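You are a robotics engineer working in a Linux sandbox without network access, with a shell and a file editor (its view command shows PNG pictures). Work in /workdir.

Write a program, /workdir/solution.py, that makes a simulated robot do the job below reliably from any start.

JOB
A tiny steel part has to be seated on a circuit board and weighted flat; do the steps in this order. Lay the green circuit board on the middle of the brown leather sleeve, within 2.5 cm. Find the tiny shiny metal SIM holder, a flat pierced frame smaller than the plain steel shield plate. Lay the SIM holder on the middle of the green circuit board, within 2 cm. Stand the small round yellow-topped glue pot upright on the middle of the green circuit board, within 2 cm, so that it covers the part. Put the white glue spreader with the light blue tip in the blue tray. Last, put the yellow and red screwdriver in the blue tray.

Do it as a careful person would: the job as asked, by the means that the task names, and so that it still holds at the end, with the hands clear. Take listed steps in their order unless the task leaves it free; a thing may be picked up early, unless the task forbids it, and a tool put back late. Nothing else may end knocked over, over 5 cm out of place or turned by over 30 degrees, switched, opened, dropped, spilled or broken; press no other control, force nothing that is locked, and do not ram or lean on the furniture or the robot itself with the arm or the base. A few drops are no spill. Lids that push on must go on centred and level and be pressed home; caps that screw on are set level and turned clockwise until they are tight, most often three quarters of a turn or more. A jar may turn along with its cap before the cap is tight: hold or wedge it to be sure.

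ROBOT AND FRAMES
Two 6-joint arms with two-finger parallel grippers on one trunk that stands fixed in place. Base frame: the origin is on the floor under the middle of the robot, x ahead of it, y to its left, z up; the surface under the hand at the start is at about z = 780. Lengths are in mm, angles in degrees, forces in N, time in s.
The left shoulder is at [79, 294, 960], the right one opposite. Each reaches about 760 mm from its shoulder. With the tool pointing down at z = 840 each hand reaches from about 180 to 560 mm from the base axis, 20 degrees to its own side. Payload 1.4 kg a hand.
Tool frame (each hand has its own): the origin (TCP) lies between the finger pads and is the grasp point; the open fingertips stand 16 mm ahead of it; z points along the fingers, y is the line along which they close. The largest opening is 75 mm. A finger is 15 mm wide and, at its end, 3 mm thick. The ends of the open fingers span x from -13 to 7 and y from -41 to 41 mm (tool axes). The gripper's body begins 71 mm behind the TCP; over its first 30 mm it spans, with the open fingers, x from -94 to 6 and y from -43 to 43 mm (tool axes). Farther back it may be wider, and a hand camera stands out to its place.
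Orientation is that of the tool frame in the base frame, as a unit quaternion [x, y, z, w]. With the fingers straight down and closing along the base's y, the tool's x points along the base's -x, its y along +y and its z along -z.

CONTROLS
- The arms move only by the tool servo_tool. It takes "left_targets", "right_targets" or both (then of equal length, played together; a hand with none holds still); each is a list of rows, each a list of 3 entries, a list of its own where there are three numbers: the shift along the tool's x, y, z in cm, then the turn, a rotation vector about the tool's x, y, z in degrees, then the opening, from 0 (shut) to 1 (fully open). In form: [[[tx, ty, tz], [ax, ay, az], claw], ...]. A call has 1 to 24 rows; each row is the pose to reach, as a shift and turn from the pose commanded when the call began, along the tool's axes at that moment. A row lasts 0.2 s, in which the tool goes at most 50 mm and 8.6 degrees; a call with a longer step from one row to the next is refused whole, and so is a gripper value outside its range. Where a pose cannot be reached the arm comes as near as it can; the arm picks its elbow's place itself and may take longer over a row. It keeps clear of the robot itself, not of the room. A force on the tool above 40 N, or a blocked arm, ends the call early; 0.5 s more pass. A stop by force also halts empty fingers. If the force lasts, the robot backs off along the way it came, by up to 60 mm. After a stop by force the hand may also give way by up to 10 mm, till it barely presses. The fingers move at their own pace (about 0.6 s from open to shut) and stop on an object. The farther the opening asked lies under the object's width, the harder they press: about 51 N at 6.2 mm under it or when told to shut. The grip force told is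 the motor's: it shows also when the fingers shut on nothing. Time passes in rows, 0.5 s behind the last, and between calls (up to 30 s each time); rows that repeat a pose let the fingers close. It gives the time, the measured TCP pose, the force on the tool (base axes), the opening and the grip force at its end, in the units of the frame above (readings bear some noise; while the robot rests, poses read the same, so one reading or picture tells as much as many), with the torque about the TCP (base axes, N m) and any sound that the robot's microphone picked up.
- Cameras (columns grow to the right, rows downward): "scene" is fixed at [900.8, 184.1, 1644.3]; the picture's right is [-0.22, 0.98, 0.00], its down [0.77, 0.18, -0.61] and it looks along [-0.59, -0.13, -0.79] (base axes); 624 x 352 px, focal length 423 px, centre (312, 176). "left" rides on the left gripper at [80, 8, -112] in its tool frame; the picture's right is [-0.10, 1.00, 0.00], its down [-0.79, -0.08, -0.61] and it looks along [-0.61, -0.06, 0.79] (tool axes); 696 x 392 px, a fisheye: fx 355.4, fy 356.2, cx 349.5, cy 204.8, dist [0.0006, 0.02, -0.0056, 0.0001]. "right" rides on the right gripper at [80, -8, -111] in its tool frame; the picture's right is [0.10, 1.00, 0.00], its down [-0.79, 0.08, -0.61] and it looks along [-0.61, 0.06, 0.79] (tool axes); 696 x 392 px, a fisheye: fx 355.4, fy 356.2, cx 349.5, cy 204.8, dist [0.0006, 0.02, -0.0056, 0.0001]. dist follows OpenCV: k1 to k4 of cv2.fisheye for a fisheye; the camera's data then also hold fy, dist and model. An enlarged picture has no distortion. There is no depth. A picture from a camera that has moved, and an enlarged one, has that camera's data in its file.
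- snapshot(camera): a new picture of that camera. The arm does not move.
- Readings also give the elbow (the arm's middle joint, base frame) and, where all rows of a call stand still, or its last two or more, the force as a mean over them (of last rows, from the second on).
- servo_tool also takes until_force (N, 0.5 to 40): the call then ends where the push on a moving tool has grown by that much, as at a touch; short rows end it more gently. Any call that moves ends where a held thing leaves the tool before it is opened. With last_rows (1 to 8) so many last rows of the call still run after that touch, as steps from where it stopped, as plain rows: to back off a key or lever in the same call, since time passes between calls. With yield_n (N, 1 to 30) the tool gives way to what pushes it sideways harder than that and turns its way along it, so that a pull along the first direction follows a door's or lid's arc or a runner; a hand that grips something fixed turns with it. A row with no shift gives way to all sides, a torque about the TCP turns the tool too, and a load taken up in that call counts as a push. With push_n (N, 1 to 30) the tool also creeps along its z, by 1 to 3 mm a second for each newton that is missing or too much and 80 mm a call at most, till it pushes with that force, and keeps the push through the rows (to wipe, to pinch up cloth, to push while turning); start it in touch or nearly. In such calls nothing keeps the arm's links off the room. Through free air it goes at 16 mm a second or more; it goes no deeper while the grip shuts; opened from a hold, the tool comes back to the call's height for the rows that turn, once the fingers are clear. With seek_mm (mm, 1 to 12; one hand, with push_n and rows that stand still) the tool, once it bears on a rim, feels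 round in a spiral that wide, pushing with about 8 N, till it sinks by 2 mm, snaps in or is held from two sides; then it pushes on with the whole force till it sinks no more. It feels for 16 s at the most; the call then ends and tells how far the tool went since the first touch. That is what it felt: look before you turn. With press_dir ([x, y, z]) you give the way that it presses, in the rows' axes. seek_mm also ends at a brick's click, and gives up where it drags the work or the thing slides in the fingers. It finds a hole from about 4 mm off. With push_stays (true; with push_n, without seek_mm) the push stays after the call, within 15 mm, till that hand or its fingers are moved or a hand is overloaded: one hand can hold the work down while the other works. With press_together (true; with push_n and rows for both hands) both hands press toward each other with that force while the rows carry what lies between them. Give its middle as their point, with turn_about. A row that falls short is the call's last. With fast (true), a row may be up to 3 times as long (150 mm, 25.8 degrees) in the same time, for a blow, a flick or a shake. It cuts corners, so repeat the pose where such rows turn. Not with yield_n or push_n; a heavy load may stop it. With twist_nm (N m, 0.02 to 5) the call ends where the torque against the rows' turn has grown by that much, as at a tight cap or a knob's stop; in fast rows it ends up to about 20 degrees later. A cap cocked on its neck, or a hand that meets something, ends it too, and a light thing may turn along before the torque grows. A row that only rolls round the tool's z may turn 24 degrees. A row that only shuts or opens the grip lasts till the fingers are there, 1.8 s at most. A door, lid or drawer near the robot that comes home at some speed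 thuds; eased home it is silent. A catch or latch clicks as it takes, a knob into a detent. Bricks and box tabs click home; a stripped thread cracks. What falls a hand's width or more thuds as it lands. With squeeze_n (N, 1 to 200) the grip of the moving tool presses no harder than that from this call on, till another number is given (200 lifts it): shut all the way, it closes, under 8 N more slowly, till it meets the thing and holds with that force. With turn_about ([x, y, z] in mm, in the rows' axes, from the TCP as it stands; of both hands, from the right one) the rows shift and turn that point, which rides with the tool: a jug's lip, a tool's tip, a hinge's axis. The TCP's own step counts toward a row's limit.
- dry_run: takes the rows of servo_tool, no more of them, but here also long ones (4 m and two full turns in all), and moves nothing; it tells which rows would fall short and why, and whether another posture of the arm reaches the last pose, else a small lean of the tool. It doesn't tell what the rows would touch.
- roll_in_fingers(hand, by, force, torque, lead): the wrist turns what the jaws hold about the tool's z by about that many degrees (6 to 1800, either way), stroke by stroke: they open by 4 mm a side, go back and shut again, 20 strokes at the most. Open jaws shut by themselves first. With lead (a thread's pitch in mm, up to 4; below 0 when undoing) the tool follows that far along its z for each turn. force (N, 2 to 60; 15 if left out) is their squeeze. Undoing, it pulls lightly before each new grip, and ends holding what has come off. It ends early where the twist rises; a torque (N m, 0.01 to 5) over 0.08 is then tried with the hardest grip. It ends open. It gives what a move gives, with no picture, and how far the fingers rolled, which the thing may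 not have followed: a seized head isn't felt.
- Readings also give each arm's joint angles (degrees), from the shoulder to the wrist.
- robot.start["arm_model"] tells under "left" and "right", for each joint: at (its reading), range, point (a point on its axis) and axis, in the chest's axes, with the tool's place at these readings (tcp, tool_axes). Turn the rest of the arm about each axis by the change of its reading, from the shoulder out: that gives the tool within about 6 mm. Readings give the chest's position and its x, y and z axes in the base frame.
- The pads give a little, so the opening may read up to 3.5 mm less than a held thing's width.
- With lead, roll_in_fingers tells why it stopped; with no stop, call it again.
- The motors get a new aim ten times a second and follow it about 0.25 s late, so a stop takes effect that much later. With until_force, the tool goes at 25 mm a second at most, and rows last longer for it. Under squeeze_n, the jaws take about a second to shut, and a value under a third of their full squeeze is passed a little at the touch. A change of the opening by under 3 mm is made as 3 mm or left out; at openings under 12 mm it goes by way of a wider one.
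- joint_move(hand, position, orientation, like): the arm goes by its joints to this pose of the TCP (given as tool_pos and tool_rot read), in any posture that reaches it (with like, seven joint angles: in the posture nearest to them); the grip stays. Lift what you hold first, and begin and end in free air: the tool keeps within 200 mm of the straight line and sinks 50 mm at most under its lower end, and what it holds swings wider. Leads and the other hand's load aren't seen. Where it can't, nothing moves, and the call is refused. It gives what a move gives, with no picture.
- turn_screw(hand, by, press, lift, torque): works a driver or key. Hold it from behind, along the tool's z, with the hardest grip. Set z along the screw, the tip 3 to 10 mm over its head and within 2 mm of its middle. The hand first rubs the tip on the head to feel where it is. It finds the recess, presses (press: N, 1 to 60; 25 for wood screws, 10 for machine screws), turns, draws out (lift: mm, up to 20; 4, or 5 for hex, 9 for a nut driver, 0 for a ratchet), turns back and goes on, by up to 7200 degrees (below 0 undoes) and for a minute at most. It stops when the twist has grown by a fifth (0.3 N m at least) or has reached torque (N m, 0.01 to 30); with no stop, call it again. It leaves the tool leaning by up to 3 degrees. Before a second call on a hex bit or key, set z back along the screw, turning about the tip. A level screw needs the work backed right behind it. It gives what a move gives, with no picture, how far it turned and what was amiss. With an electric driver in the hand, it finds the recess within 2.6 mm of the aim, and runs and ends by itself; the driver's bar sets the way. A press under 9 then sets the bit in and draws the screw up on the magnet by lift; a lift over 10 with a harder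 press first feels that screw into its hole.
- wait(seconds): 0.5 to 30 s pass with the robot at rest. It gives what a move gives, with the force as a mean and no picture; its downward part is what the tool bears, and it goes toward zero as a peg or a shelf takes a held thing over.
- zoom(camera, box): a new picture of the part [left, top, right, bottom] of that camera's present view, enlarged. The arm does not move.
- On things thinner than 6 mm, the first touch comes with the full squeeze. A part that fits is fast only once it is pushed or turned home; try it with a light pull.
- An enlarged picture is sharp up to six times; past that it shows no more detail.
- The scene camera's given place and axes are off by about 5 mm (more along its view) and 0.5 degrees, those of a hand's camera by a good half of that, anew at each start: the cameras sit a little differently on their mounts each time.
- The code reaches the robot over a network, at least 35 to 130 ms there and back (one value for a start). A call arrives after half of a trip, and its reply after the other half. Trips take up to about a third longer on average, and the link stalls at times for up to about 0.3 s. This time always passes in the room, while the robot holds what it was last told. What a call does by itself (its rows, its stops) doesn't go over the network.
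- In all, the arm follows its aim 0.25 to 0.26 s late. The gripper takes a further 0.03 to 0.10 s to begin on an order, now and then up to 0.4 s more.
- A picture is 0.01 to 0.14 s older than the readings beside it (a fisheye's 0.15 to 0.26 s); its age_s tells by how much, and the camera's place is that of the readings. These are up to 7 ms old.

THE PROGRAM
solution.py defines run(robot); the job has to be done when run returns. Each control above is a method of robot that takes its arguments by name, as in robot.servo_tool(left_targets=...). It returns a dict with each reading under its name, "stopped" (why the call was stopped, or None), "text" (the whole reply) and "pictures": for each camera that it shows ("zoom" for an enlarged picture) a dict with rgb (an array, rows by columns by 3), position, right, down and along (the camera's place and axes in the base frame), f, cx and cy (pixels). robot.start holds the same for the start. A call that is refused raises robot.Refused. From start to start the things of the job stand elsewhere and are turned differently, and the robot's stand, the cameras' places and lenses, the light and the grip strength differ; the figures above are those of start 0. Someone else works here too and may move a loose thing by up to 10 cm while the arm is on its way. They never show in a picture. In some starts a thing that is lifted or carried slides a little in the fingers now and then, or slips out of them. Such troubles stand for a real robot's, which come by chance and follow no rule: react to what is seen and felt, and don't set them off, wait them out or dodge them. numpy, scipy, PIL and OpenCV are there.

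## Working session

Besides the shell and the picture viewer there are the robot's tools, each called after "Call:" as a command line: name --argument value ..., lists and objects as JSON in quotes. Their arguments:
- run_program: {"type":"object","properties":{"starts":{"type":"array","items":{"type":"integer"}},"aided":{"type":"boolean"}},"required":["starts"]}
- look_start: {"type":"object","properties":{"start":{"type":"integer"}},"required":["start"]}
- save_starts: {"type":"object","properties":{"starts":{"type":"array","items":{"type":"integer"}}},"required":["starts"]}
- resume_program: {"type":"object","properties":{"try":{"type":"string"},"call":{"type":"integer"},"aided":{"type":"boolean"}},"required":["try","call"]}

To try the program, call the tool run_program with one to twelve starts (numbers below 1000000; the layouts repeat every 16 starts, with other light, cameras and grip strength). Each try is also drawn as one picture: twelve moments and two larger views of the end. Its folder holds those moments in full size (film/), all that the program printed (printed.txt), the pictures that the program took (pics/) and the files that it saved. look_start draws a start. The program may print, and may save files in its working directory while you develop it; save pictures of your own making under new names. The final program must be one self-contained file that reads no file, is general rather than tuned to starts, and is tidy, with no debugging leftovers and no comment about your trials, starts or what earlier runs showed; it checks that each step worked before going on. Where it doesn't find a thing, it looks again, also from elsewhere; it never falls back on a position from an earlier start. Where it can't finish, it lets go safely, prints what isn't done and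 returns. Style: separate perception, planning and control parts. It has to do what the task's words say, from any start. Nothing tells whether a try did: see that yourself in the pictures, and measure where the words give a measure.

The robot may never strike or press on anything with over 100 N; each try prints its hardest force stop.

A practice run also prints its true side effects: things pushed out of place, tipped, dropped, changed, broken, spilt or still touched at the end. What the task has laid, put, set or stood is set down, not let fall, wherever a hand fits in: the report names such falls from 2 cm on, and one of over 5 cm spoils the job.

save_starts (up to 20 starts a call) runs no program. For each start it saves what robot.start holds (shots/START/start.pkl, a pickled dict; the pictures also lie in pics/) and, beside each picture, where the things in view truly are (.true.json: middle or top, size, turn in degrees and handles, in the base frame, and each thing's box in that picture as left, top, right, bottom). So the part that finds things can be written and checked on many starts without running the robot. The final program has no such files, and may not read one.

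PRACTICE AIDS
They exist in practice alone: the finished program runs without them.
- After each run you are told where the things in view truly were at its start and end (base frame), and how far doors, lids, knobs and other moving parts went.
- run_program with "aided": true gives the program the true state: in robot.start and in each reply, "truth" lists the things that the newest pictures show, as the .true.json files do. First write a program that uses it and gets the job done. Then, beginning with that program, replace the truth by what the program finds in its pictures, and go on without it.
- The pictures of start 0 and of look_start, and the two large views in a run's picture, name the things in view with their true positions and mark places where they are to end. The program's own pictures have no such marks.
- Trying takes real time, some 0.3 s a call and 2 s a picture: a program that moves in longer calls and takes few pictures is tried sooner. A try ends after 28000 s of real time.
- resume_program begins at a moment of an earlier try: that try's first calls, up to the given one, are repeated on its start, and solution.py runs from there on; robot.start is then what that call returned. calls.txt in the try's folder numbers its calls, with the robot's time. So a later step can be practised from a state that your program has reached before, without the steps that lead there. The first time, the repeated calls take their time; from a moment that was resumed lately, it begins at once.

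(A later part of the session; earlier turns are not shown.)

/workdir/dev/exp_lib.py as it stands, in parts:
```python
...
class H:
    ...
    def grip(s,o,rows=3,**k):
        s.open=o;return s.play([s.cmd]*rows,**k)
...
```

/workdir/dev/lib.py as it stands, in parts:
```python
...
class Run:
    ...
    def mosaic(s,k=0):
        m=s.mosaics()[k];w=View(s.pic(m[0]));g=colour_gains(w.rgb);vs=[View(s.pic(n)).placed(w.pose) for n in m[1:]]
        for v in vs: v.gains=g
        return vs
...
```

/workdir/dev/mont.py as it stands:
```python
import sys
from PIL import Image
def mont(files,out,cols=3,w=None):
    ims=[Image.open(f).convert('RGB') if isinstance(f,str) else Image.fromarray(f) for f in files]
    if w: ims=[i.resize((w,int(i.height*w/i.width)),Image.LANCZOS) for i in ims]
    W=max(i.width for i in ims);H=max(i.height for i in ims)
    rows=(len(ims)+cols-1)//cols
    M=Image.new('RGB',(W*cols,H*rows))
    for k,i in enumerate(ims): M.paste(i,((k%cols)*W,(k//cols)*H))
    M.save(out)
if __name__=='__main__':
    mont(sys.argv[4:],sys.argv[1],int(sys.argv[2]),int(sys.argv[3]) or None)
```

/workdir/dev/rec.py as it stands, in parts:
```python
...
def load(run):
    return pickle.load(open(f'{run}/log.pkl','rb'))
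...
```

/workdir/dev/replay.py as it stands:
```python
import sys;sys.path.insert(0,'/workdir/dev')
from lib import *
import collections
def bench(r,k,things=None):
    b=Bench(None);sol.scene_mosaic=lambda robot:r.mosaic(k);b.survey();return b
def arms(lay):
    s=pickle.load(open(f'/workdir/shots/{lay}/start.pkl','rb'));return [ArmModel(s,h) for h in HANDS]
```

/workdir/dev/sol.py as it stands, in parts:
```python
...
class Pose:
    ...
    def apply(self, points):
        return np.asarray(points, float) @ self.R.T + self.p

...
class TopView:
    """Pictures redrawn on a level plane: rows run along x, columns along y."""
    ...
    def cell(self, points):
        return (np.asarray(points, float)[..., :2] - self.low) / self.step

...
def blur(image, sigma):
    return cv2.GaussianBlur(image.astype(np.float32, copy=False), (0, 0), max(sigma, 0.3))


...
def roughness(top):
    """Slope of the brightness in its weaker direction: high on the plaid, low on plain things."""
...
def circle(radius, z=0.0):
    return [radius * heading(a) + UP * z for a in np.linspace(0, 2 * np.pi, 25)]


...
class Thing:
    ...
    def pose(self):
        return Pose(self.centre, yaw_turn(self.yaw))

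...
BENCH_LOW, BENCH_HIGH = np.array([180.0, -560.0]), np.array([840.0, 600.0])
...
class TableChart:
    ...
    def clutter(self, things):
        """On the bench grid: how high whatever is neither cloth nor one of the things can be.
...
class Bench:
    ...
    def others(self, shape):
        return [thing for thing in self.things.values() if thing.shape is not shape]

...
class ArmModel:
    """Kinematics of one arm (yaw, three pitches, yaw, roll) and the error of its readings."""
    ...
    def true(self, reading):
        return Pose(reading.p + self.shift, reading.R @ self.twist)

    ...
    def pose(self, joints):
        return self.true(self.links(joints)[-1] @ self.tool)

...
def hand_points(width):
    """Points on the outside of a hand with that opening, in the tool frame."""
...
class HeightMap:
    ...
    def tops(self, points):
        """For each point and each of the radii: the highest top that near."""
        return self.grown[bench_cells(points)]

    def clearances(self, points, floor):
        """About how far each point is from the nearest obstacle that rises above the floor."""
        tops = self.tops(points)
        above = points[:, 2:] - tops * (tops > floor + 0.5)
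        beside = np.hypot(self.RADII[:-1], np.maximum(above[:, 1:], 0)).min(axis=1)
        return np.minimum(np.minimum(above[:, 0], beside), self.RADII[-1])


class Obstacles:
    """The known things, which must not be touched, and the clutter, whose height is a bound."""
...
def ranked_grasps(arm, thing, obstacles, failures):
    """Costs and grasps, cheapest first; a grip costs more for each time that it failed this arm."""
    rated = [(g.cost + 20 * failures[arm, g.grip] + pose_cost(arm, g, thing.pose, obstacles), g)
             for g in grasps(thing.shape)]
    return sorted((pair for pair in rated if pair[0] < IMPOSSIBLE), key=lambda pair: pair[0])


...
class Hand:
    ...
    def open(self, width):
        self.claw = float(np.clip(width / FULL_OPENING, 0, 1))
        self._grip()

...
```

Call:
run_program --starts '[5,9,13,15]' --aided true

```text
start 5: the program ran to its end; ended at 524 s after 511 calls; force stops 0; side effects: none; picture: runs/015_start5/film.png
truly, at the start (base frame, mm): green circuit board middle [488.0, 354.0, 781.0], turned -10.0 degrees; brown leather phone sleeve middle [430.0, 220.0, 782.0], turned -68.0 degrees; sim holder middle [523.0, 116.0, 781.0], turned 69.0 degrees; screen glue pot middle [326.0, 351.0, 786.0], turned -50.0 degrees; glue spreader middle [314.0, -64.0, 786.0], turned 67.0 degrees; parts tray top [420.0, -270.0, 783.0], turned 0.0 degrees; yellow and red screwdriver middle [688.0, 7.0, 808.0], turned -75.0 degrees; black circuit board middle [420.0, -200.0, 785.0], turned 5.0 degrees; parts tray middle [420.0, -270.0, 800.0], turned 0.0 degrees; spare phone battery middle [420.0, -320.0, 786.0], turned 2.0 degrees; mobile phone middle [597.0, -126.0, 784.0], turned 2.0 degrees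; white corner bracket middle [595.0, 63.0, 781.0], turned -90.0 degrees; spare phone battery middle [600.0, -244.0, 782.0], turned -88.0 degrees; heating plate dial middle [586.0, 373.0, 811.0], turned to 0.0 degrees (shut 0.0, open 270.0)
truly, at the end (base frame, mm): green circuit board middle [432.0, 218.0, 786.0], turned -68.0 degrees; brown leather phone sleeve middle [430.0, 220.0, 782.0], turned -68.0 degrees; screen glue pot middle [432.0, 219.0, 796.0], turned -165.0 degrees; glue spreader middle [363.0, -222.0, 790.0], turned 88.0 degrees; parts tray top [420.0, -270.0, 783.0], turned 0.0 degrees; yellow and red screwdriver middle [477.0, -244.0, 794.0], turned 90.0 degrees; spare phone battery middle [420.0, -320.0, 786.0], turned 2.0 degrees; parts tray middle [420.0, -270.0, 800.0], turned 0.0 degrees; black circuit board middle [420.0, -200.0, 785.0], turned 5.0 degrees; charger start key middle [573.0, -363.0, 797.0], slid to -0.0 (shut 0.0, open 2.0)
truly, parts that move: heating plate dial turns from 0 (shut) to 270 (open) degrees: 0 at the start, 0 to 0 on the way, 0 at the end; charger start key slides from 0 (shut) to 2 (open) mm: -0 at the start, -0 to -0 on the way, -0 at the end; cell tester slider slides from 0 (shut) to 4 (open) mm: -0 at the start, -0 to -0 on the way, -0 at the end; remote list key slides from 0 (shut) to 1 (open) mm: -0 at the start, -0 to -0 on the way, -0 at the end; tweezers upper leg turns from 0 (shut) to 3 (open) degrees: -0 at the start, -0 to -0 on the way, -0 at the end; remote back key slides from 0 (shut) to 1 (open) mm: -0 at the start, -0 to -0 on the way, -0 at the end; remote number seven key slides from 0 (shut) to 1 (open) mm: -0 at the start, -0 to -0 on the way, -0 at the end; remote number four key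 slides from 0 (shut) to 1 (open) mm: -0 at the start, -0 to -0 on the way, -0 at the end
done: lay the circuit board on the sleeve
setback: stopped in row 2 (left hand): the held thing left the tool; the commanded pose is now the measured one
done: lay the SIM holder on the circuit board
done: stand the glue pot on the SIM holder
done: put the glue spreader in the tray
done: put the screwdriver in the tray

start 9: the program ran to its end; ended at 444 s after 460 calls; force stops 0; side effects: none; picture: runs/015_start9/film.png
truly, at the start (base frame, mm): green circuit board middle [444.0, 444.0, 781.0], turned -35.0 degrees; brown leather phone sleeve middle [415.0, 142.0, 782.0], turned 61.0 degrees; sim holder middle [298.0, 66.0, 781.0], turned 170.0 degrees; screen glue pot middle [453.0, 287.0, 786.0], turned -103.0 degrees; glue spreader middle [337.0, -53.0, 786.0], turned 88.0 degrees; parts tray top [370.0, -270.0, 783.0], turned 0.0 degrees; yellow and red screwdriver middle [638.0, 7.0, 808.0], turned -75.0 degrees; black circuit board middle [370.0, -200.0, 785.0], turned 5.0 degrees; parts tray middle [370.0, -270.0, 800.0], turned 0.0 degrees; spare phone battery middle [370.0, -320.0, 786.0], turned 2.0 degrees; mobile phone middle [547.0, -126.0, 784.0], turned 2.0 degrees; white corner bracket middle [545.0, 64.0, 781.0], turned -90.0 degrees; heating plate dial middle [536.0, 373.0, 811.0], turned to 0.0 degrees (shut 0.0, open 270.0); spare phone battery middle [550.0, -244.0, 782.0], turned -88.0 degrees; heating plate middle [610.0, 435.0, 815.0], turned -90.0 degrees; tweezers upper leg middle [619.0, 50.0, 784.0], turned to -0.0 degrees (shut 0.0, open 3.0)
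truly, at the end (base frame, mm): green circuit board middle [414.0, 143.0, 786.0], turned 61.0 degrees; brown leather phone sleeve middle [415.0, 142.0, 782.0], turned 61.0 degrees; screen glue pot middle [413.0, 142.0, 796.0], turned -46.0 degrees; glue spreader middle [314.0, -263.0, 790.0], turned 89.0 degrees; parts tray top [370.0, -270.0, 783.0], turned 0.0 degrees; yellow and red screwdriver middle [436.0, -306.0, 794.0], turned 92.0 degrees; spare phone battery middle [370.0, -320.0, 786.0], turned 2.0 degrees; parts tray middle [370.0, -270.0, 800.0], turned 0.0 degrees; black circuit board middle [370.0, -200.0, 785.0], turned 5.0 degrees; heating plate dial middle [536.0, 373.0, 811.0], turned to 0.0 degrees (shut 0.0, open 270.0); cell tester slider middle [573.0, 293.0, 807.0], slid to -0.0 (shut 0.0, open 4.0); cell tester middle [555.0, 265.0, 794.0], turned -90.0 degrees; battery charger middle [585.0, -335.0, 799.0], turned -90.0 degrees; heating plate middle [610.0, 435.0, 815.0], turned -90.0 degrees; spare phone battery middle [550.0, -244.0, 782.0], turned -88.0 degrees; anti-static brush middle [525.0, -673.0, 787.0], turned -88.0 degrees
truly, parts that move: heating plate dial turns from 0 (shut) to 270 (open) degrees: 0 at the start, 0 to 0 on the way, 0 at the end; tweezers upper leg turns from 0 (shut) to 3 (open) degrees: -0 at the start, -0 to -0 on the way, -0 at the end; cell tester slider slides from 0 (shut) to 4 (open) mm: -0 at the start, -0 to -0 on the way, -0 at the end; charger start key slides from 0 (shut) to 2 (open) mm: -0 at the start, -0 to -0 on the way, -0 at the end; remote list key slides from 0 (shut) to 1 (open) mm: -0 at the start, -0 to -0 on the way, -0 at the end; remote number seven key slides from 0 (shut) to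 1 (open) mm: -0 at the start, -0 to -0 on the way, -0 at the end; remote number zero key slides from 0 (shut) to 1 (open) mm: -0 at the start, -0 to -0 on the way, -0 at the end; remote last key slides from 0 (shut) to 1 (open) mm: -0 at the start, -0 to -0 on the way, -0 at the end
done: lay the circuit board on the sleeve
done: lay the SIM holder on the circuit board
setback: the glue pot has been moved
done: stand the glue pot on the SIM holder
done: put the glue spreader in the tray
done: put the screwdriver in the tray

start 13: the program ran to its end; ended at 539 s after 521 calls; force stops 0; side effects: none; picture: runs/015_start13/film.png
truly, at the start (base frame, mm): green circuit board middle [518.0, 293.0, 781.0], turned -120.0 degrees; brown leather phone sleeve middle [367.0, 117.0, 782.0], turned -165.0 degrees; sim holder middle [520.0, 118.0, 781.0], turned -6.0 degrees; screen glue pot middle [336.0, 243.0, 786.0], turned 65.0 degrees; glue spreader middle [327.0, -15.0, 786.0], turned 80.0 degrees; parts tray top [420.0, -270.0, 783.0], turned 0.0 degrees; yellow and red screwdriver middle [688.0, 7.0, 808.0], turned -75.0 degrees; black circuit board middle [420.0, -200.0, 785.0], turned 5.0 degrees; parts tray middle [420.0, -270.0, 800.0], turned 0.0 degrees; spare phone battery middle [420.0, -320.0, 786.0], turned 2.0 degrees; mobile phone middle [597.0, -126.0, 784.0], turned 2.0 degrees; white corner bracket middle [595.0, 64.0, 781.0], turned -90.0 degrees; heating plate dial middle [586.0, 373.0, 811.0], turned to 0.0 degrees (shut 0.0, open 270.0); spare phone battery middle [600.0, -244.0, 782.0], turned -88.0 degrees
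truly, at the end (base frame, mm): green circuit board middle [367.0, 116.0, 786.0], turned -165.0 degrees; brown leather phone sleeve middle [367.0, 117.0, 782.0], turned -165.0 degrees; sim holder middle [520.0, 118.0, 781.0], turned -6.0 degrees; screen glue pot middle [336.0, 243.0, 786.0], turned 65.0 degrees; glue spreader middle [327.0, -15.0, 786.0], turned 80.0 degrees; parts tray top [420.0, -270.0, 783.0], turned 0.0 degrees; yellow and red screwdriver middle [688.0, 7.0, 808.0], turned -75.0 degrees; spare phone battery middle [420.0, -320.0, 786.0], turned 2.0 degrees; parts tray middle [420.0, -270.0, 800.0], turned 0.0 degrees; black circuit board middle [420.0, -200.0, 785.0], turned 5.0 degrees
truly, parts that move: heating plate dial turns from 0 (shut) to 270 (open) degrees: 0 at the start, 0 to 0 on the way, 0 at the end; charger start key slides from 0 (shut) to 2 (open) mm: -0 at the start, -0 to -0 on the way, -0 at the end; cell tester slider slides from 0 (shut) to 4 (open) mm: -0 at the start, -0 to -0 on the way, -0 at the end; remote list key slides from 0 (shut) to 1 (open) mm: -0 at the start, -0 to -0 on the way, -0 at the end; remote number zero key slides from 0 (shut) to 1 (open) mm: -0 at the start, -0 to -0 on the way, -0 at the end; remote number seven key slides from 0 (shut) to 1 (open) mm: -0 at the start, -0 to -0 on the way, -0 at the end; remote number four key slides from 0 (shut) to 1 (open) mm: -0 at the start, -0 to -0 on the way, -0 at the end; remote last key slides from 0 (shut) to 1 (open) mm: -0 at the start, -0 to -0 on the way, -0 at the end
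setback: the circuit board is not held: the fingers are 0 mm apart
done: lay the circuit board on the sleeve
setback: the SIM holder does not stay put
setback: the SIM holder does not stay put
setback: the SIM holder does not stay put
setback: the SIM holder does not stay put
setback: the SIM holder does not stay put
setback: the SIM holder does not stay put
setback: the SIM holder does not stay put
setback: the SIM holder does not stay put
not done: lay the SIM holder on the circuit board
not done: stand the glue pot on the SIM holder
not done: put the glue spreader in the tray
not done: put the screwdriver in the tray

start 15: the program ran to its end; ended at 479 s after 506 calls; force stops 0; side effects: none; picture: runs/015_start15/film.png
truly, at the start (base frame, mm): green circuit board middle [440.0, 307.0, 781.0], turned 86.0 degrees; brown leather phone sleeve middle [299.0, 243.0, 782.0], turned 177.0 degrees; sim holder middle [487.0, 90.0, 781.0], turned -32.0 degrees; screen glue pot middle [288.0, 351.0, 786.0], turned 76.0 degrees; glue spreader middle [266.0, 33.0, 786.0], turned 51.0 degrees; parts tray top [370.0, -270.0, 783.0], turned 0.0 degrees; yellow and red screwdriver middle [638.0, 7.0, 808.0], turned -75.0 degrees; black circuit board middle [370.0, -200.0, 785.0], turned 5.0 degrees; heating plate dial middle [536.0, 373.0, 811.0], turned to 0.0 degrees (shut 0.0, open 270.0); cell tester middle [555.0, 265.0, 794.0], turned -90.0 degrees; parts tray middle [370.0, -270.0, 800.0], turned 0.0 degrees; cell tester slider middle [573.0, 294.0, 807.0], slid to -0.0 (shut 0.0, open 4.0); white corner bracket middle [545.0, 64.0, 781.0], turned -90.0 degrees; mobile phone middle [547.0, -126.0, 784.0], turned 2.0 degrees; remote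 list key middle [573.0, 2.0, 797.0], slid to -0.0 (shut 0.0, open 1.0); remote number zero key middle [575.0, -14.0, 797.0], slid to -0.0 (shut 0.0, open 1.0)
truly, at the end (base frame, mm): green circuit board middle [300.0, 247.0, 786.0], turned 176.0 degrees; brown leather phone sleeve middle [299.0, 244.0, 782.0], turned 177.0 degrees; screen glue pot middle [302.0, 247.0, 796.0], turned -31.0 degrees; glue spreader middle [312.0, -244.0, 790.0], turned 89.0 degrees; parts tray top [370.0, -270.0, 783.0], turned 0.0 degrees; yellow and red screwdriver middle [439.0, -258.0, 794.0], turned -92.0 degrees; spare phone battery middle [370.0, -320.0, 786.0], turned 2.0 degrees; parts tray middle [370.0, -270.0, 800.0], turned 0.0 degrees; black circuit board middle [370.0, -200.0, 785.0], turned 5.0 degrees; charger start key middle [523.0, -363.0, 797.0], slid to -0.0 (shut 0.0, open 2.0); heating plate dial middle [536.0, 373.0, 811.0], turned to 0.0 degrees (shut 0.0, open 270.0); battery charger middle [585.0, -335.0, 799.0], turned -90.0 degrees; spare phone battery middle [550.0, -244.0, 782.0], turned -88.0 degrees; cell tester slider middle [573.0, 294.0, 807.0], slid to -0.0 (shut 0.0, open 4.0); cell tester middle [555.0, 265.0, 794.0], turned -90.0 degrees; heating plate middle [610.0, 435.0, 815.0], turned -90.0 degrees
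truly, parts that move: heating plate dial turns from 0 (shut) to 270 (open) degrees: 0 at the start, 0 to 0 on the way, 0 at the end; cell tester slider slides from 0 (shut) to 4 (open) mm: -0 at the start, -0 to -0 on the way, -0 at the end; remote list key slides from 0 (shut) to 1 (open) mm: -0 at the start, -0 to -0 on the way, -0 at the end; remote number zero key slides from 0 (shut) to 1 (open) mm: -0 at the start, -0 to -0 on the way, -0 at the end; remote last key slides from 0 (shut) to 1 (open) mm: -0 at the start, -0 to -0 on the way, -0 at the end; remote number seven key slides from 0 (shut) to 1 (open) mm: -0 at the start, -0 to -0 on the way, -0 at the end; charger start key slides from 0 (shut) to 2 (open) mm: -0 at the start, -0 to -0 on the way, -0 at the end; remote number four key slides from 0 (shut) to 1 (open) mm: -0 at the start, -0 to -0 on the way, -0 at the end
done: lay the circuit board on the sleeve
setback: stopped in row 19 (left hand): the held thing left the tool; the commanded pose is now the measured one
done: lay the SIM holder on the circuit board
done: stand the glue pot on the SIM holder
done: put the glue spreader in the tray
done: put the screwdriver in the tray
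```

```bash
cd /workdir; cut -c1-210 runs/015_start13/trace.txt | head -100
```

```text
2 1s/3 fit left True [  79.7    8.6 -109.6]
4 3s/7 fit right True [  79.    -6.2 -111. ]
24 3s/90 survey tray 0.65 sleeve 0.94 board 0.84 holder 0.66 pot 0.93 spread 0.86 screwd 0.96
24 3s/90 confirm True board [524.  283.7 781. ] y-120 s0.84 T[518 293 781] y-120 t0
24 3s/90 confirm True sleeve [373.9 106.3 784.5] y15 s0.94 T[367 117 782] y-165 t0
24 3s/90 review ======== done 0
24 3s/90 plan left cost 2 relay False tilt 0 spin 0 w38 place [373.9 106.3 786. ]
25 37s/126 travel 1 p[526.2 285.1 866.9] lag[1.9 0.8 6.9] F[0 0 1] w75.0 f0.1
27 38s/129 look left True d[ 5.2 -7.7  0. ] E[ 1.2 -0.8  1.1]
28 38s/131 see r16 board [523.8 284.3 781. ] y-120 s0.84 T[518 293 781] y-120 t0 d[-0.2  0.6  0. ]
28 38s/131 plan left cost 2 relay False tilt 0 spin 0 w38 place [373.9 106.3 786. ]
30 43s/137 settle 1 err[ 0.6 -1.8  4.8] [-0.  -0.3 -0.2] lag[ 1.6 -0.7  5.1]
32 44s/140 look left True d[ 5.7 -9.4  0.3] E[ 1.2 -0.8  1.3]
33 44s/141 see r16 board [523.7 284.1 781. ] y-120 s0.85 T[518 293 781] y-120 t0 d[-0.1 -0.1  0. ]
34 46s/144 settle 1 err[ 0.5 -0.4  1.7] [-0. -0. -0.] lag[ 1.9 -0.7  5. ]
38 50s/149 lower 4 err[-0.1 -0.5  5.7] [ 0.1 -0.2  0. ] p[523.9 284.2 801.7] lag[ 0.9 -1.2 15.6] F[-5  1  5] w55.9 f0.0
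40 51s/152 look left True d[ 5.9 -9.   0.9] E[ 1.2 -0.7  1.1]
40 51s/152 touch 7.3
41 51s/154 see r16 board [523.6 284.  781. ] y-120 s0.83 T[518 293 781] y-120 t0 d[-0.1 -0.1  0. ]
42 56s/162 shut 1 p[528.1 287.6 793. ] lag[ 2.7 -1.1 12.6] F[-2  0  3] w0.0 f6.2
42 56s/162 pick !! Setback('the circuit board is not held: the fingers are 0 mm apart')
49 64s/175 withdraw 6 p[529.5 287.3 817.7] lag[ -3.4   0.  -10.1] F[ 1  0 -2] w30.0 f0.1
49 64s/175 let_go --------
50 68s/180 travel 1 p[230.6 414.5 973.5] lag[ 2.3  0.5 -1.1] F[4 0 2] w74.9 f0.1
71 69s/191 survey tray 0.65 sleeve 0.94 board 0.83 holder 0.66 pot 0.93 spread 0.86 screwd 0.96
71 69s/191 confirm True board [523.6 284.  781. ] y-120 s0.83 T[515 295 781] y-119 t0
71 69s/191 confirm True sleeve [373.9 106.3 784.5] y15 s0.94 T[367 117 782] y-165 t0
71 69s/191 review ======== done 0
71 69s/191 plan left cost 13 relay False tilt 0 spin 0 w58 place [373.9 106.3 786. ]
72 77s/201 travel 1 p[524.3 282.3 866.6] lag[ 0.1 -1.4  6.6] F[-1  0  1] w74.9 f0.1
74 78s/204 look left True d[  9.8 -11.6  -6.7] E[-0.4 -1.   1.3]
75 78s/206 see r16 board [520.9 285.9 781. ] y-120 s0.75 T[515 295 781] y-119 t0 d[-2.6  1.9  0. ]
75 78s/206 plan left cost 12 relay False tilt 0 spin 0 w58 place [373.9 106.3 786. ]
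79 85s/214 settle 3 err[-0.6 -0.1 -1.6] [-0.   0.4  0. ] lag[0.2 0.7 3.2]
81 86s/216 look left True d[  9.6 -12.7  -6.5] E[-0.5 -1.   1.5]
82 86s/218 see r16 board [520.7 285.7 781. ] y-119 s0.77 T[515 295 781] y-119 t0 d[-0.2 -0.2  0. ]
84 89s/221 settle 2 err[ 0.3 -0.3  0.3] [ 0. -0. -0.] lag[ 3.1 -0.2  5.8]
93 97s/235 lower 9 err[-0.4 -0.  -6.3] [0.1 0.1 0.1] p[520.9 285.4 789.7] lag[ 1.9 -0.5 11.2] F[-5  0  4] w74.9 f0.1
95 98s/238 look left True d[  9.9 -12.5  -6.4] E[-0.6 -1.1  1.5]
95 98s/238 touch 0.0
96 98s/240 see r16 board [520.6 285.8 781. ] y-120 s0.73 T[515 295 781] y-119 t0 d[-0.1  0.1  0. ]
98 103s/248 shut 2 p[518.4 287.2 796.1] lag[ 2.  -1.1 11.3] F[ 4 -1  4] w57.3 f12.4
105 110s/266 withdraw 7 p[516.4 287.1 815.7] lag[-3.6 -1.  -9. ] F[-1  0 -2] w57.3 f12.8
106 114s/273 travel 1 p[379.4  86.1 826.4] lag[-0.4  1.4 -4.7] F[ 4 -4 -1] w57.3 f12.1
108 114s/277 look left True d[  6.7 -11.5  -0.6] E[-1.  -0.8  1. ]
108 114s/277 see r16 sleeve [373.6 108.  784.5] y15 s0.79 T[367 117 782] y-165 t0 d[-0.3  1.6  0. ]
110 118s/286 settle 2 err[1.  0.4 0.1] [ 0.  -0.  -0.1] lag[-0.8  0.4 -4. ]
111 119s/287 settle 1 err[ 0.9 -0.1  2.5] [-0.  -0.3 -0.1] lag[ 0.   0.2 -1.9]
113 120s/292 look left True d[  6.3 -12.7  -0.2] E[-1.2 -0.8  1.1]
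114 120s/294 see r12 board [374.3 106.4 800.9] y-166 s0.74 T[368 114 801] y-166 t0 d[ 0.  -0.4  0. ]
118 125s/305 lower 4 err[-1.   0.1 -0.1] [0.2 0.3 0. ] p[371.9 110.9 801.1] lag[-0.6 -0.4  2.2] F[-4  2  2] w57.3 f12.7
124 132s/317 withdraw 5 p[371.9 110.2 845.7] lag[-2.7  2.1 -6.1] F[ 1  0 -2] w71.2 f0.0
126 133s/320 look left True d[  6.8 -12.   -0.1] E[-1.1 -0.7  1.2]
127 133s/322 see r16 board [373.1 107.8 786. ] y-165 s0.80 T[367 116 786] y-165 t0 d[ 0.6 -0.4  0. ]
128 139s/327 travel 1 p[229.4 409.2 978.8] lag[ 2.4  1.1 -1.1] F[3 1 3] w75.0 f0.0
149 139s/340 survey tray 0.66 sleeve 0.79 board 0.80 holder 0.66 pot 0.93 spread 0.86 screwd 0.96
149 139s/340 confirm True board [373.1 107.8 786. ] y-165 s0.80 T[367 116 786] y-165 t0
149 139s/340 confirm True holder [525.1 110.2 781. ] y84 s0.66 T[520 118 781] y84 t0
149 139s/340 confirm True board [373.1 107.8 786. ] y-165 s0.80 T[367 116 786] y-165 t0
149 139s/340 review ======== done 1
149 139s/340 plan left cost 11 relay False tilt 0 spin 0 w20 place [373.1 107.8 789. ]
150 148s/356 travel 1 p[523.9  95.2 862.9] lag[0.2 0.5 2.9] F[-6  3 -1] w75.0 f0.0
152 150s/361 look left True d[ 4.4 -8.7  1.2] E[1.3 0.1 1.1]
153 150s/364 see r16 holder [524.9 110.5 781. ] y84 s0.69 T[520 118 781] y84 t0 d[-0.3  0.3  0. ]
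153 150s/364 plan left cost 3 relay False tilt 0 spin 0 w20 place [373.1 107.8 789. ]
155 158s/374 travel 2 p[523.   94.3 861.1] lag[-0.3  0.6  1.1] F[0 0 0] w75.0 f0.0
157 159s/377 look left True d[ 5.4 -9.6 -0.5] E[-1.  -0.5  0.9]
158 159s/380 see r16 holder [525.1 110.  781. ] y84 s0.74 T[520 118 781] y84 t0 d[ 0.2 -0.5  0. ]
158 159s/380 plan left cost 11 relay False tilt 0 spin 0 w20 place [373.1 107.8 789. ]
160 167s/391 travel 2 p[521.3  93.  853.3] lag[-2.2 -1.5 -6.7] F[ 7 -3  0] w75.0 f0.1
162 168s/395 look left True d[  3.6 -10.2   0.5] E[1.2 0.1 1.4]
163 168s/397 see r16 holder [524.9 110.4 781. ] y84 s0.69 T[520 118 781] y84 t0 d[-0.1  0.4  0. ]
163 168s/397 plan left cost 4 relay False tilt 0 spin 0 w20 place [373.1 107.8 789. ]
165 176s/410 travel 2 p[524.4  94.5 862.9] lag[1.1 1.  2.9] F[ 8 -3  1] w75.0 f0.1
167 177s/415 look left True d[ 5.1 -9.6 -0.4] E[-1.  -0.4  1.1]
168 177s/417 see r16 holder [525.2 110.  781. ] y84 s0.75 T[520 118 781] y84 t0 d[ 0.3 -0.4  0. ]
168 177s/417 approach !! Setback('the SIM holder does not stay put')
173 184s/427 withdraw 4 p[518.2  97.4 904.5] lag[ 2.2 -0.1  5.3] F[0 1 1] w75.0 f0.1
173 184s/427 let_go --------
174 188s/434 travel 1 p[228.6 412.5 980.6] lag[3.3 2.  1. ] F[3 1 1] w75.0 f0.0
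195 189s/450 survey tray 0.65 sleeve 0.79 board 0.80 holder 0.75 pot 0.93 spread 0.86 screwd 0.96
195 189s/450 confirm True board [373.1 107.8 786. ] y-165 s0.80 T[367 116 786] y-165 t0
195 189s/450 confirm True holder [525.2 110.  781. ] y84 s0.75 T[520 118 781] y84 t0
195 189s/450 confirm True board [373.1 107.8 786. ] y-165 s0.80 T[367 116 786] y-165 t0
195 189s/450 review ======== done 1
195 189s/450 plan left cost 12 relay False tilt 0 spin 0 w20 place [373.1 107.8 789. ]
196 198s/461 travel 1 p[522.9  92.6 861.9] lag[-0.7 -1.8  1.9] F[-10   3  -1] w75.0 f0.1
198 199s/465 look left True d[ 4.2 -8.6  1.1] E[1.3 0.2 1. ]
199 199s/467 see r16 holder [524.9 110.4 781. ] y84 s0.69 T[520 118 781] y84 t0 d[-0.3  0.4  0. ]
199 199s/467 plan left cost 3 relay False tilt 0 spin 0 w20 place [373.1 107.8 789. ]
201 207s/478 travel 2 p[523.9  95.3 862.7] lag[0.6 1.7 2.7] F[-10   6   0] w75.0 f0.0
203 208s/481 look left True d[ 5.2 -9.7 -0.5] E[-1.  -0.5  0.9]
204 208s/483 see r16 holder [525.1 109.9 781. ] y84 s0.75 T[520 118 781] y84 t0 d[ 0.1 -0.5  0. ]
204 208s/484 plan left cost 11 relay False tilt 0 spin 0 w20 place [373.1 107.8 789. ]
206 216s/495 travel 2 p[521.6  93.  853. ] lag[-2.  -1.4 -7. ] F[ 6 -3 -1] w75.0 f0.0
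208 218s/498 look left True d[  3.8 -10.7   0.5] E[1.1 0.1 1.4]
209 218s/500 see r16 holder [525.  110.5 781. ] y84 s0.70 T[520 118 781] y84 t0 d[-0.1  0.6  0. ]
209 218s/500 plan left cost 4 relay False tilt 0 spin 0 w20 place [373.1 107.8 789. ]
211 226s/511 travel 2 p[523.5  94.6 864.3] lag[0.2 1.  4.3] F[-4  2  0] w75.0 f0.0
213 226s/514 look left True d[ 5.2 -9.6 -0.4] E[-1.  -0.4  1.1]
```

```bash
cd /workdir; python dev/lib.py 015_start13 3 520 33 40 41 95 96 71; python - <<'E'
import sys;sys.path.insert(0,'/workdir/dev')
from lib import *
r=Run('015_start13')
for n in list(range(34,43))+list(range(84,99)):
    c=r.call[n];x=c[3]
    if 'left_tool_pos' in x: print(n,c[1],x['left_tool_pos'],x['left_contact_force'],x['left_wrist_torque'],x['left_grip_width'],np.round(c[2].get('left_targets',[[[0]]])[-1][0],2))
E
```

```text
34 servo_tool [518.8, 293.7, 808.4] [0.7, 0.1, 1.3] [0.0, 0.04, -0.03] 56.0 [-0.2  0.2  1.4]
35 servo_tool [517.7, 294.1, 802.9] [0.7, -0.2, 0.9] [0.03, 0.07, -0.07] 56.0 [-0.   0.   0.7]
36 servo_tool [518.1, 294.1, 801.7] [-0.4, -0.2, 4.0] [0.15, -0.26, 0.0] 55.9 [-0.  -0.   0.4]
37 servo_tool [518.1, 293.8, 801.6] [-4.8, 0.2, 4.0] [0.18, -0.33, 0.0] 55.9 [-0.  -0.   0.3]
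38 servo_tool [518.2, 293.6, 801.4] [-5.4, 0.9, 5.3] [0.2, -0.47, -0.01] 55.9 [-0.  -0.   0.3]
39 wait [518.2, 293.6, 801.4] [-6.0, -1.2, 3.3] [0.2, -0.52, 0.08] 55.8 [0]
42 servo_tool [520.0, 293.7, 798.4] [-2.5, -0.1, 3.4] [0.09, 0.02, 0.01] 0.0 [0. 0. 0.]
84 servo_tool [512.0, 297.8, 813.8] [-0.9, 0.8, 0.8] [0.01, 0.02, -0.03] 74.9 [ 0.2 -0.1  0.3]
85 servo_tool [511.4, 297.6, 807.6] [-0.8, -0.5, 0.8] [-0.01, 0.03, -0.03] 74.9 [0.  0.  0.6]
86 servo_tool [511.6, 297.8, 805.2] [-3.2, 0.3, 2.4] [0.02, 0.02, -0.05] 74.9 [-0.   0.   0.3]
87 servo_tool [512.1, 298.3, 803.3] [-8.9, -0.2, 0.7] [0.05, -0.04, -0.04] 74.9 [-0.   0.   0.2]
88 servo_tool [512.1, 298.5, 802.2] [-1.3, -0.3, 1.4] [0.01, 0.03, -0.03] 74.9 [ 0.  -0.   0.2]
89 servo_tool [512.1, 298.6, 800.7] [0.5, 0.3, 2.3] [0.02, 0.03, 0.01] 74.9 [ 0.  -0.   0.2]
90 servo_tool [510.5, 298.2, 797.4] [0.3, -0.4, 2.0] [0.04, 0.03, -0.02] 74.9 [ 0.  -0.   0.2]
91 servo_tool [511.2, 297.7, 796.4] [-3.6, 0.1, 1.8] [-0.04, -0.04, -0.02] 74.9 [-0.1  0.   0.2]
92 servo_tool [511.3, 297.7, 796.3] [-4.3, 0.8, 2.7] [0.03, -0.09, 0.0] 74.9 [-0.   0.   0.2]
93 servo_tool [511.3, 298.1, 796.2] [-4.7, -0.2, 3.8] [0.03, -0.06, 0.02] 74.9 [-0.   0.   0.2]
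94 wait [511.4, 298.1, 796.2] [-3.5, 0.6, 3.5] [0.01, -0.09, 0.0] 74.9 [0]
97 servo_tool [511.4, 297.5, 796.3] [4.2, -0.6, 4.1] [-0.13, 0.07, 0.07] 57.3 [0. 0. 0.]
98 servo_tool [511.4, 297.5, 796.3] [4.1, -0.8, 3.5] [-0.09, 0.1, 0.01] 57.3 [0. 0. 0.]
```

View /tmp/a.png

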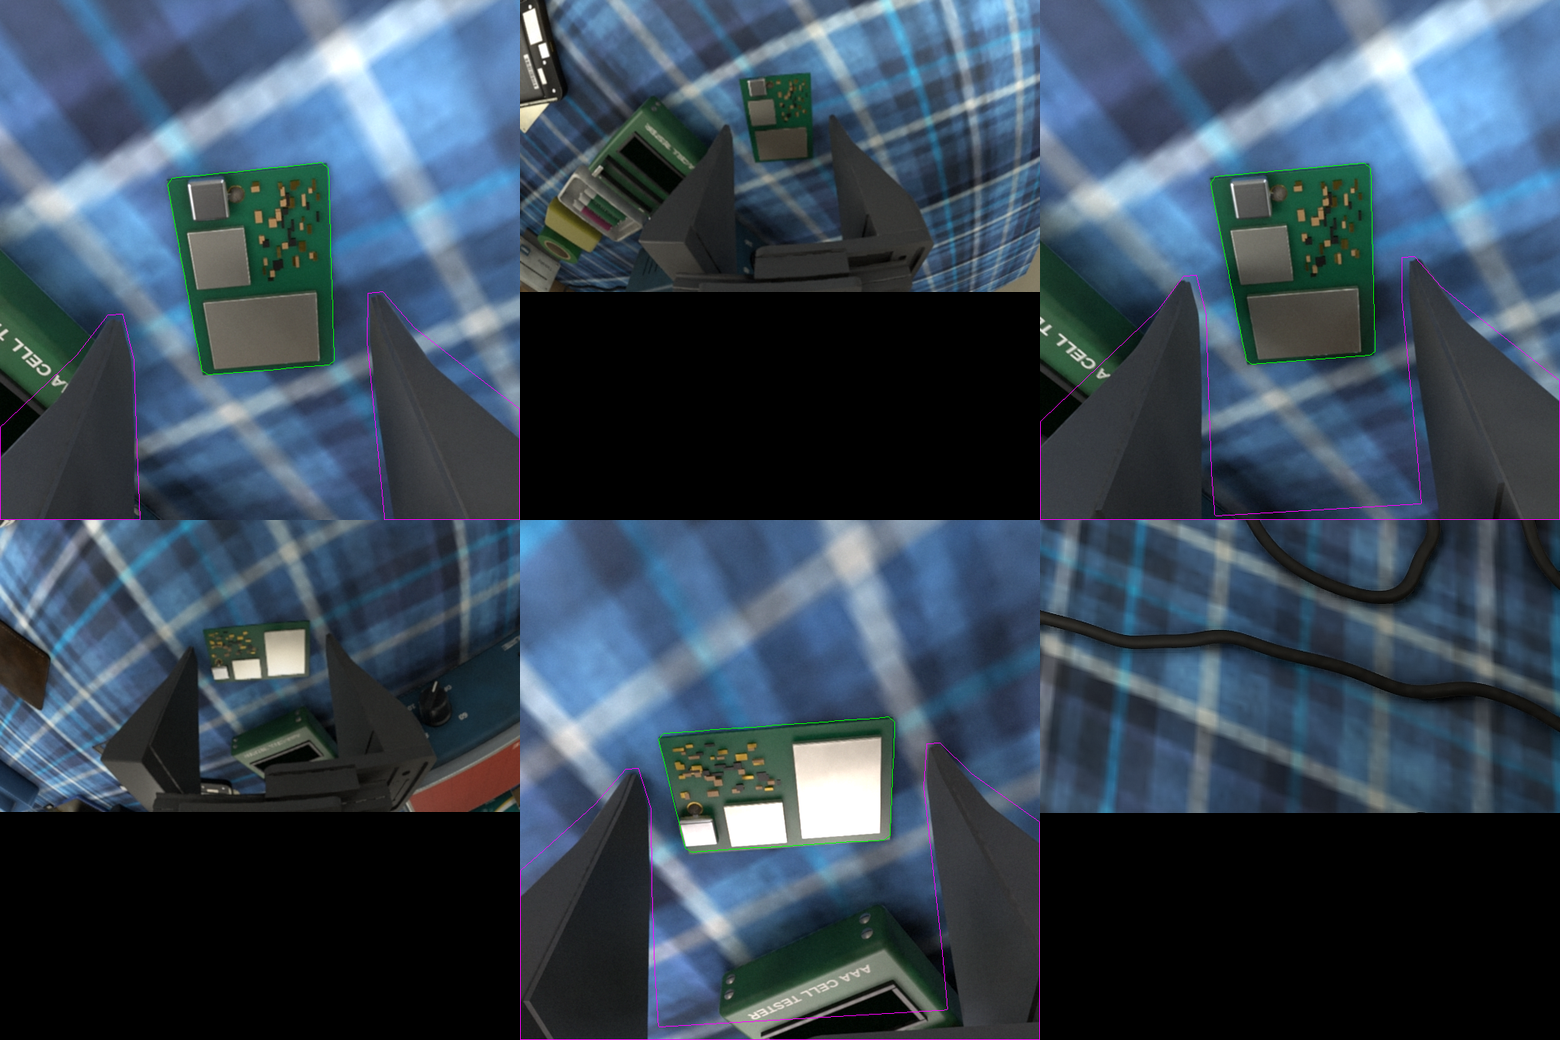

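```bash
cd /workdir; cat > /tmp/t.py <<'E'
import sys;sys.path.insert(0,'/workdir/dev')
from replay import *
r=Run('015_start13');b=bench(r,0)
top=TopView(b.views,BENCH_LOW,BENCH_HIGH,1.0,780)
im=np.clip(top.rgb,0,255).astype(np.uint8)
cl=cv2.resize(b.clutter,im.shape[1::-1],interpolation=cv2.INTER_NEAREST)
h=cv2.applyColorMap((cl*3.3).astype(np.uint8),cv2.COLORMAP_JET)[...,::-1]
j=np.where(cl[...,None]>0,(0.5*im+0.5*h).astype(np.uint8),im)
a=ArmModel(pickle.load(open('shots/13/start.pkl','rb')),'left')
ob=Obstacles(b.others(BOARD),b.clutter,b.contents,b.table)
t=b.things[BOARD]
rk=ranked_grasps(a,t,ob,collections.Counter())
for c,g in rk[:6]: print(c,g.grip.width,g.hold.R[:,0],g.hold.R[:,2])
pts=(t.pose@rk[0][1].hold).apply(hand_points(rk[0][1].opening))
cc=ob.clutter.clearances(pts,780);print(np.sort(cc)[:10],pts[np.argsort(cc)[:5]])
for p in pts:
    if p[2]<820: cv2.circle(j,tuple(int(v) for v in top.cell(p)[::-1]),1,(255,255,255) if p[2]<800 else (255,0,255),-1)
s=np.s_[240:560,700:1020]
mont([cv2.resize(x[s],None,fx=2.4,fy=2.4) for x in (im,j)],'/tmp/a.png',2,None)
print([x for x in json.load(open(glob.glob('shots/13/pics/*scene.true.json')[0])) if 'tester' in x['name']])
E
python /tmp/t.py
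```

```text
2.4441010121178244 38 [ 1. -0.  0.] [ 0.  0. -1.]
5.869268893109651 38 [ 1.  -0.  -0.1] [-0.1  0.  -1. ]
9.637029304608387 38 [ 1.  -0.   0.1] [ 0.1 -0.  -1. ]
9.773740057588176 38 [ 1.  -0.  -0.1] [-0.1  0.  -1. ]
13.712889986076766 38 [ 1.  -0.  -0.2] [-0.2  0.  -1. ]
13.982365946556836 58 [-0. -1.  0.] [ 0.  0. -1.]
[7.8 9.  9.  9.  9.  9.  9.  9.  9.2 9.8] [[568.8 288.5 802. ]
 [562.5 283.6 794. ]
 [563.6 270.4 812. ]
 [570.4 282.5 812. ]
 [567.2 267.7 822. ]]Traceback (most recent call last):
  File "/tmp/t.py", line 20, in <module>
    print([x for x in json.load(open(glob.glob('shots/13/pics/*scene.true.json')[0])) if 'tester' in x['name']])
                                                                                                     ~^^^^^^^^
TypeError: string indices must be integers, not 'str'
```

View /tmp/a.png

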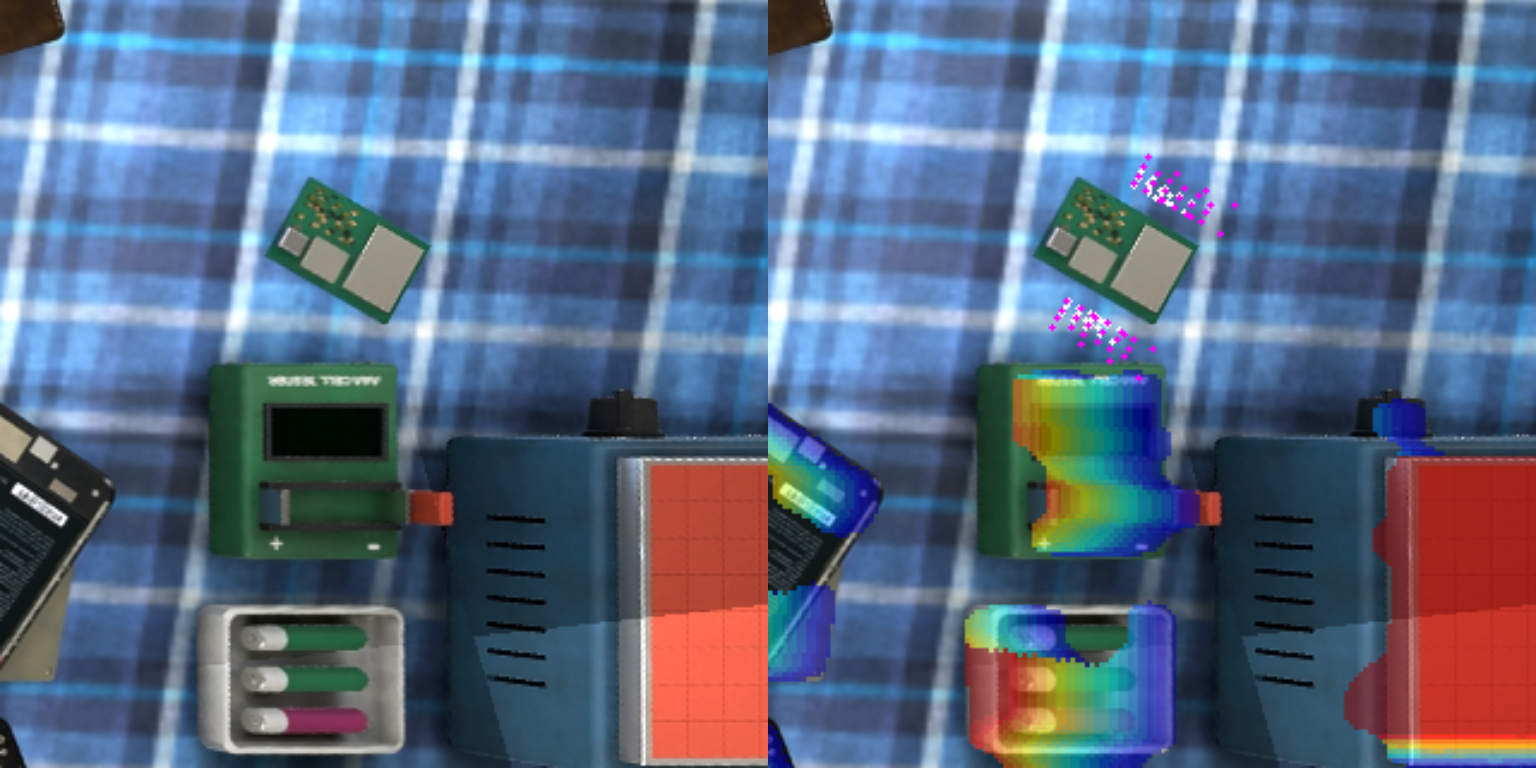

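```bash
cd /workdir; cat > /tmp/mk.py <<'E'
import sys;sys.path.insert(0,'/workdir/dev')
from replay import *
import evalfind
out={}
for d in sorted(glob.glob('/workdir/runs/*')):
    tag=os.path.basename(d)
    if tag<'004' or tag[:3] in('005','009','011'): continue
    try: v=evalfind.mosaic(d) if tag<'009' else Run(tag).mosaic()
    except Exception as e: print(tag,e);continue
    s=int(tag.split('start')[1])
    if s in out: continue
    out[s]=TopView(v,BENCH_LOW-90,BENCH_HIGH+90,2.0,780);print(s,v[0].pose.p)
pickle.dump(out,open('/tmp/tops.pkl','wb'))
E
python /tmp/mk.py; cat > /tmp/t.py <<'E'
import sys;sys.path.insert(0,'/workdir/dev')
from lib import *
T=pickle.load(open('/tmp/tops.pkl','rb'));ims=[]
def cm(x,a,b): return cv2.applyColorMap((np.clip((x-a)/(b-a),0,1)*255).astype(np.uint8),cv2.COLORMAP_JET)[...,::-1]
for s in (13,9,14):
    t=T[s];r,g,b=np.moveaxis(blur(t.rgb,1.5),-1,0)
    sl=np.s_[130:400,250:640]
    ims+=[x[sl] for x in (np.clip(t.rgb,0,255).astype(np.uint8),cm(np.log((g+10)**2/(r+10)/(b+10)),-.2,.4),cm(roughness(t),0,.02))]
mont(ims,'/tmp/a.png',3,520)
E
python /tmp/t.py
```

```text
10 [ 684.8 -615.5 1576.9]
4 [ 562.3  821.7 1422.9]
7 [ 978.  -429.4 1482.1]
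6 [ 987.8  618.  1390.5]
0 [ 900.8  184.1 1644.3]
17 [ 985.4  606.3 1888. ]
23 [ 984.4 -259.8 1604.3]
12 [ 993.2 -353.5 1544.8]
14 [ 796.5  666.1 1516.5]
27 [1014.1  391.3 1354.9]
19 [ 806.5 -544.4 1516.6]
2 [ 866.4 -444.5 1583.1]
3 [1013.9 -191.8 1609.6]
13 [ 571.6 -566.6 1627.4]
15 [ 914.   242.5 1574.2]
5 [ 989.9 -149.4 1646.8]
9 [ 515.4  786.5 1506.5]
```

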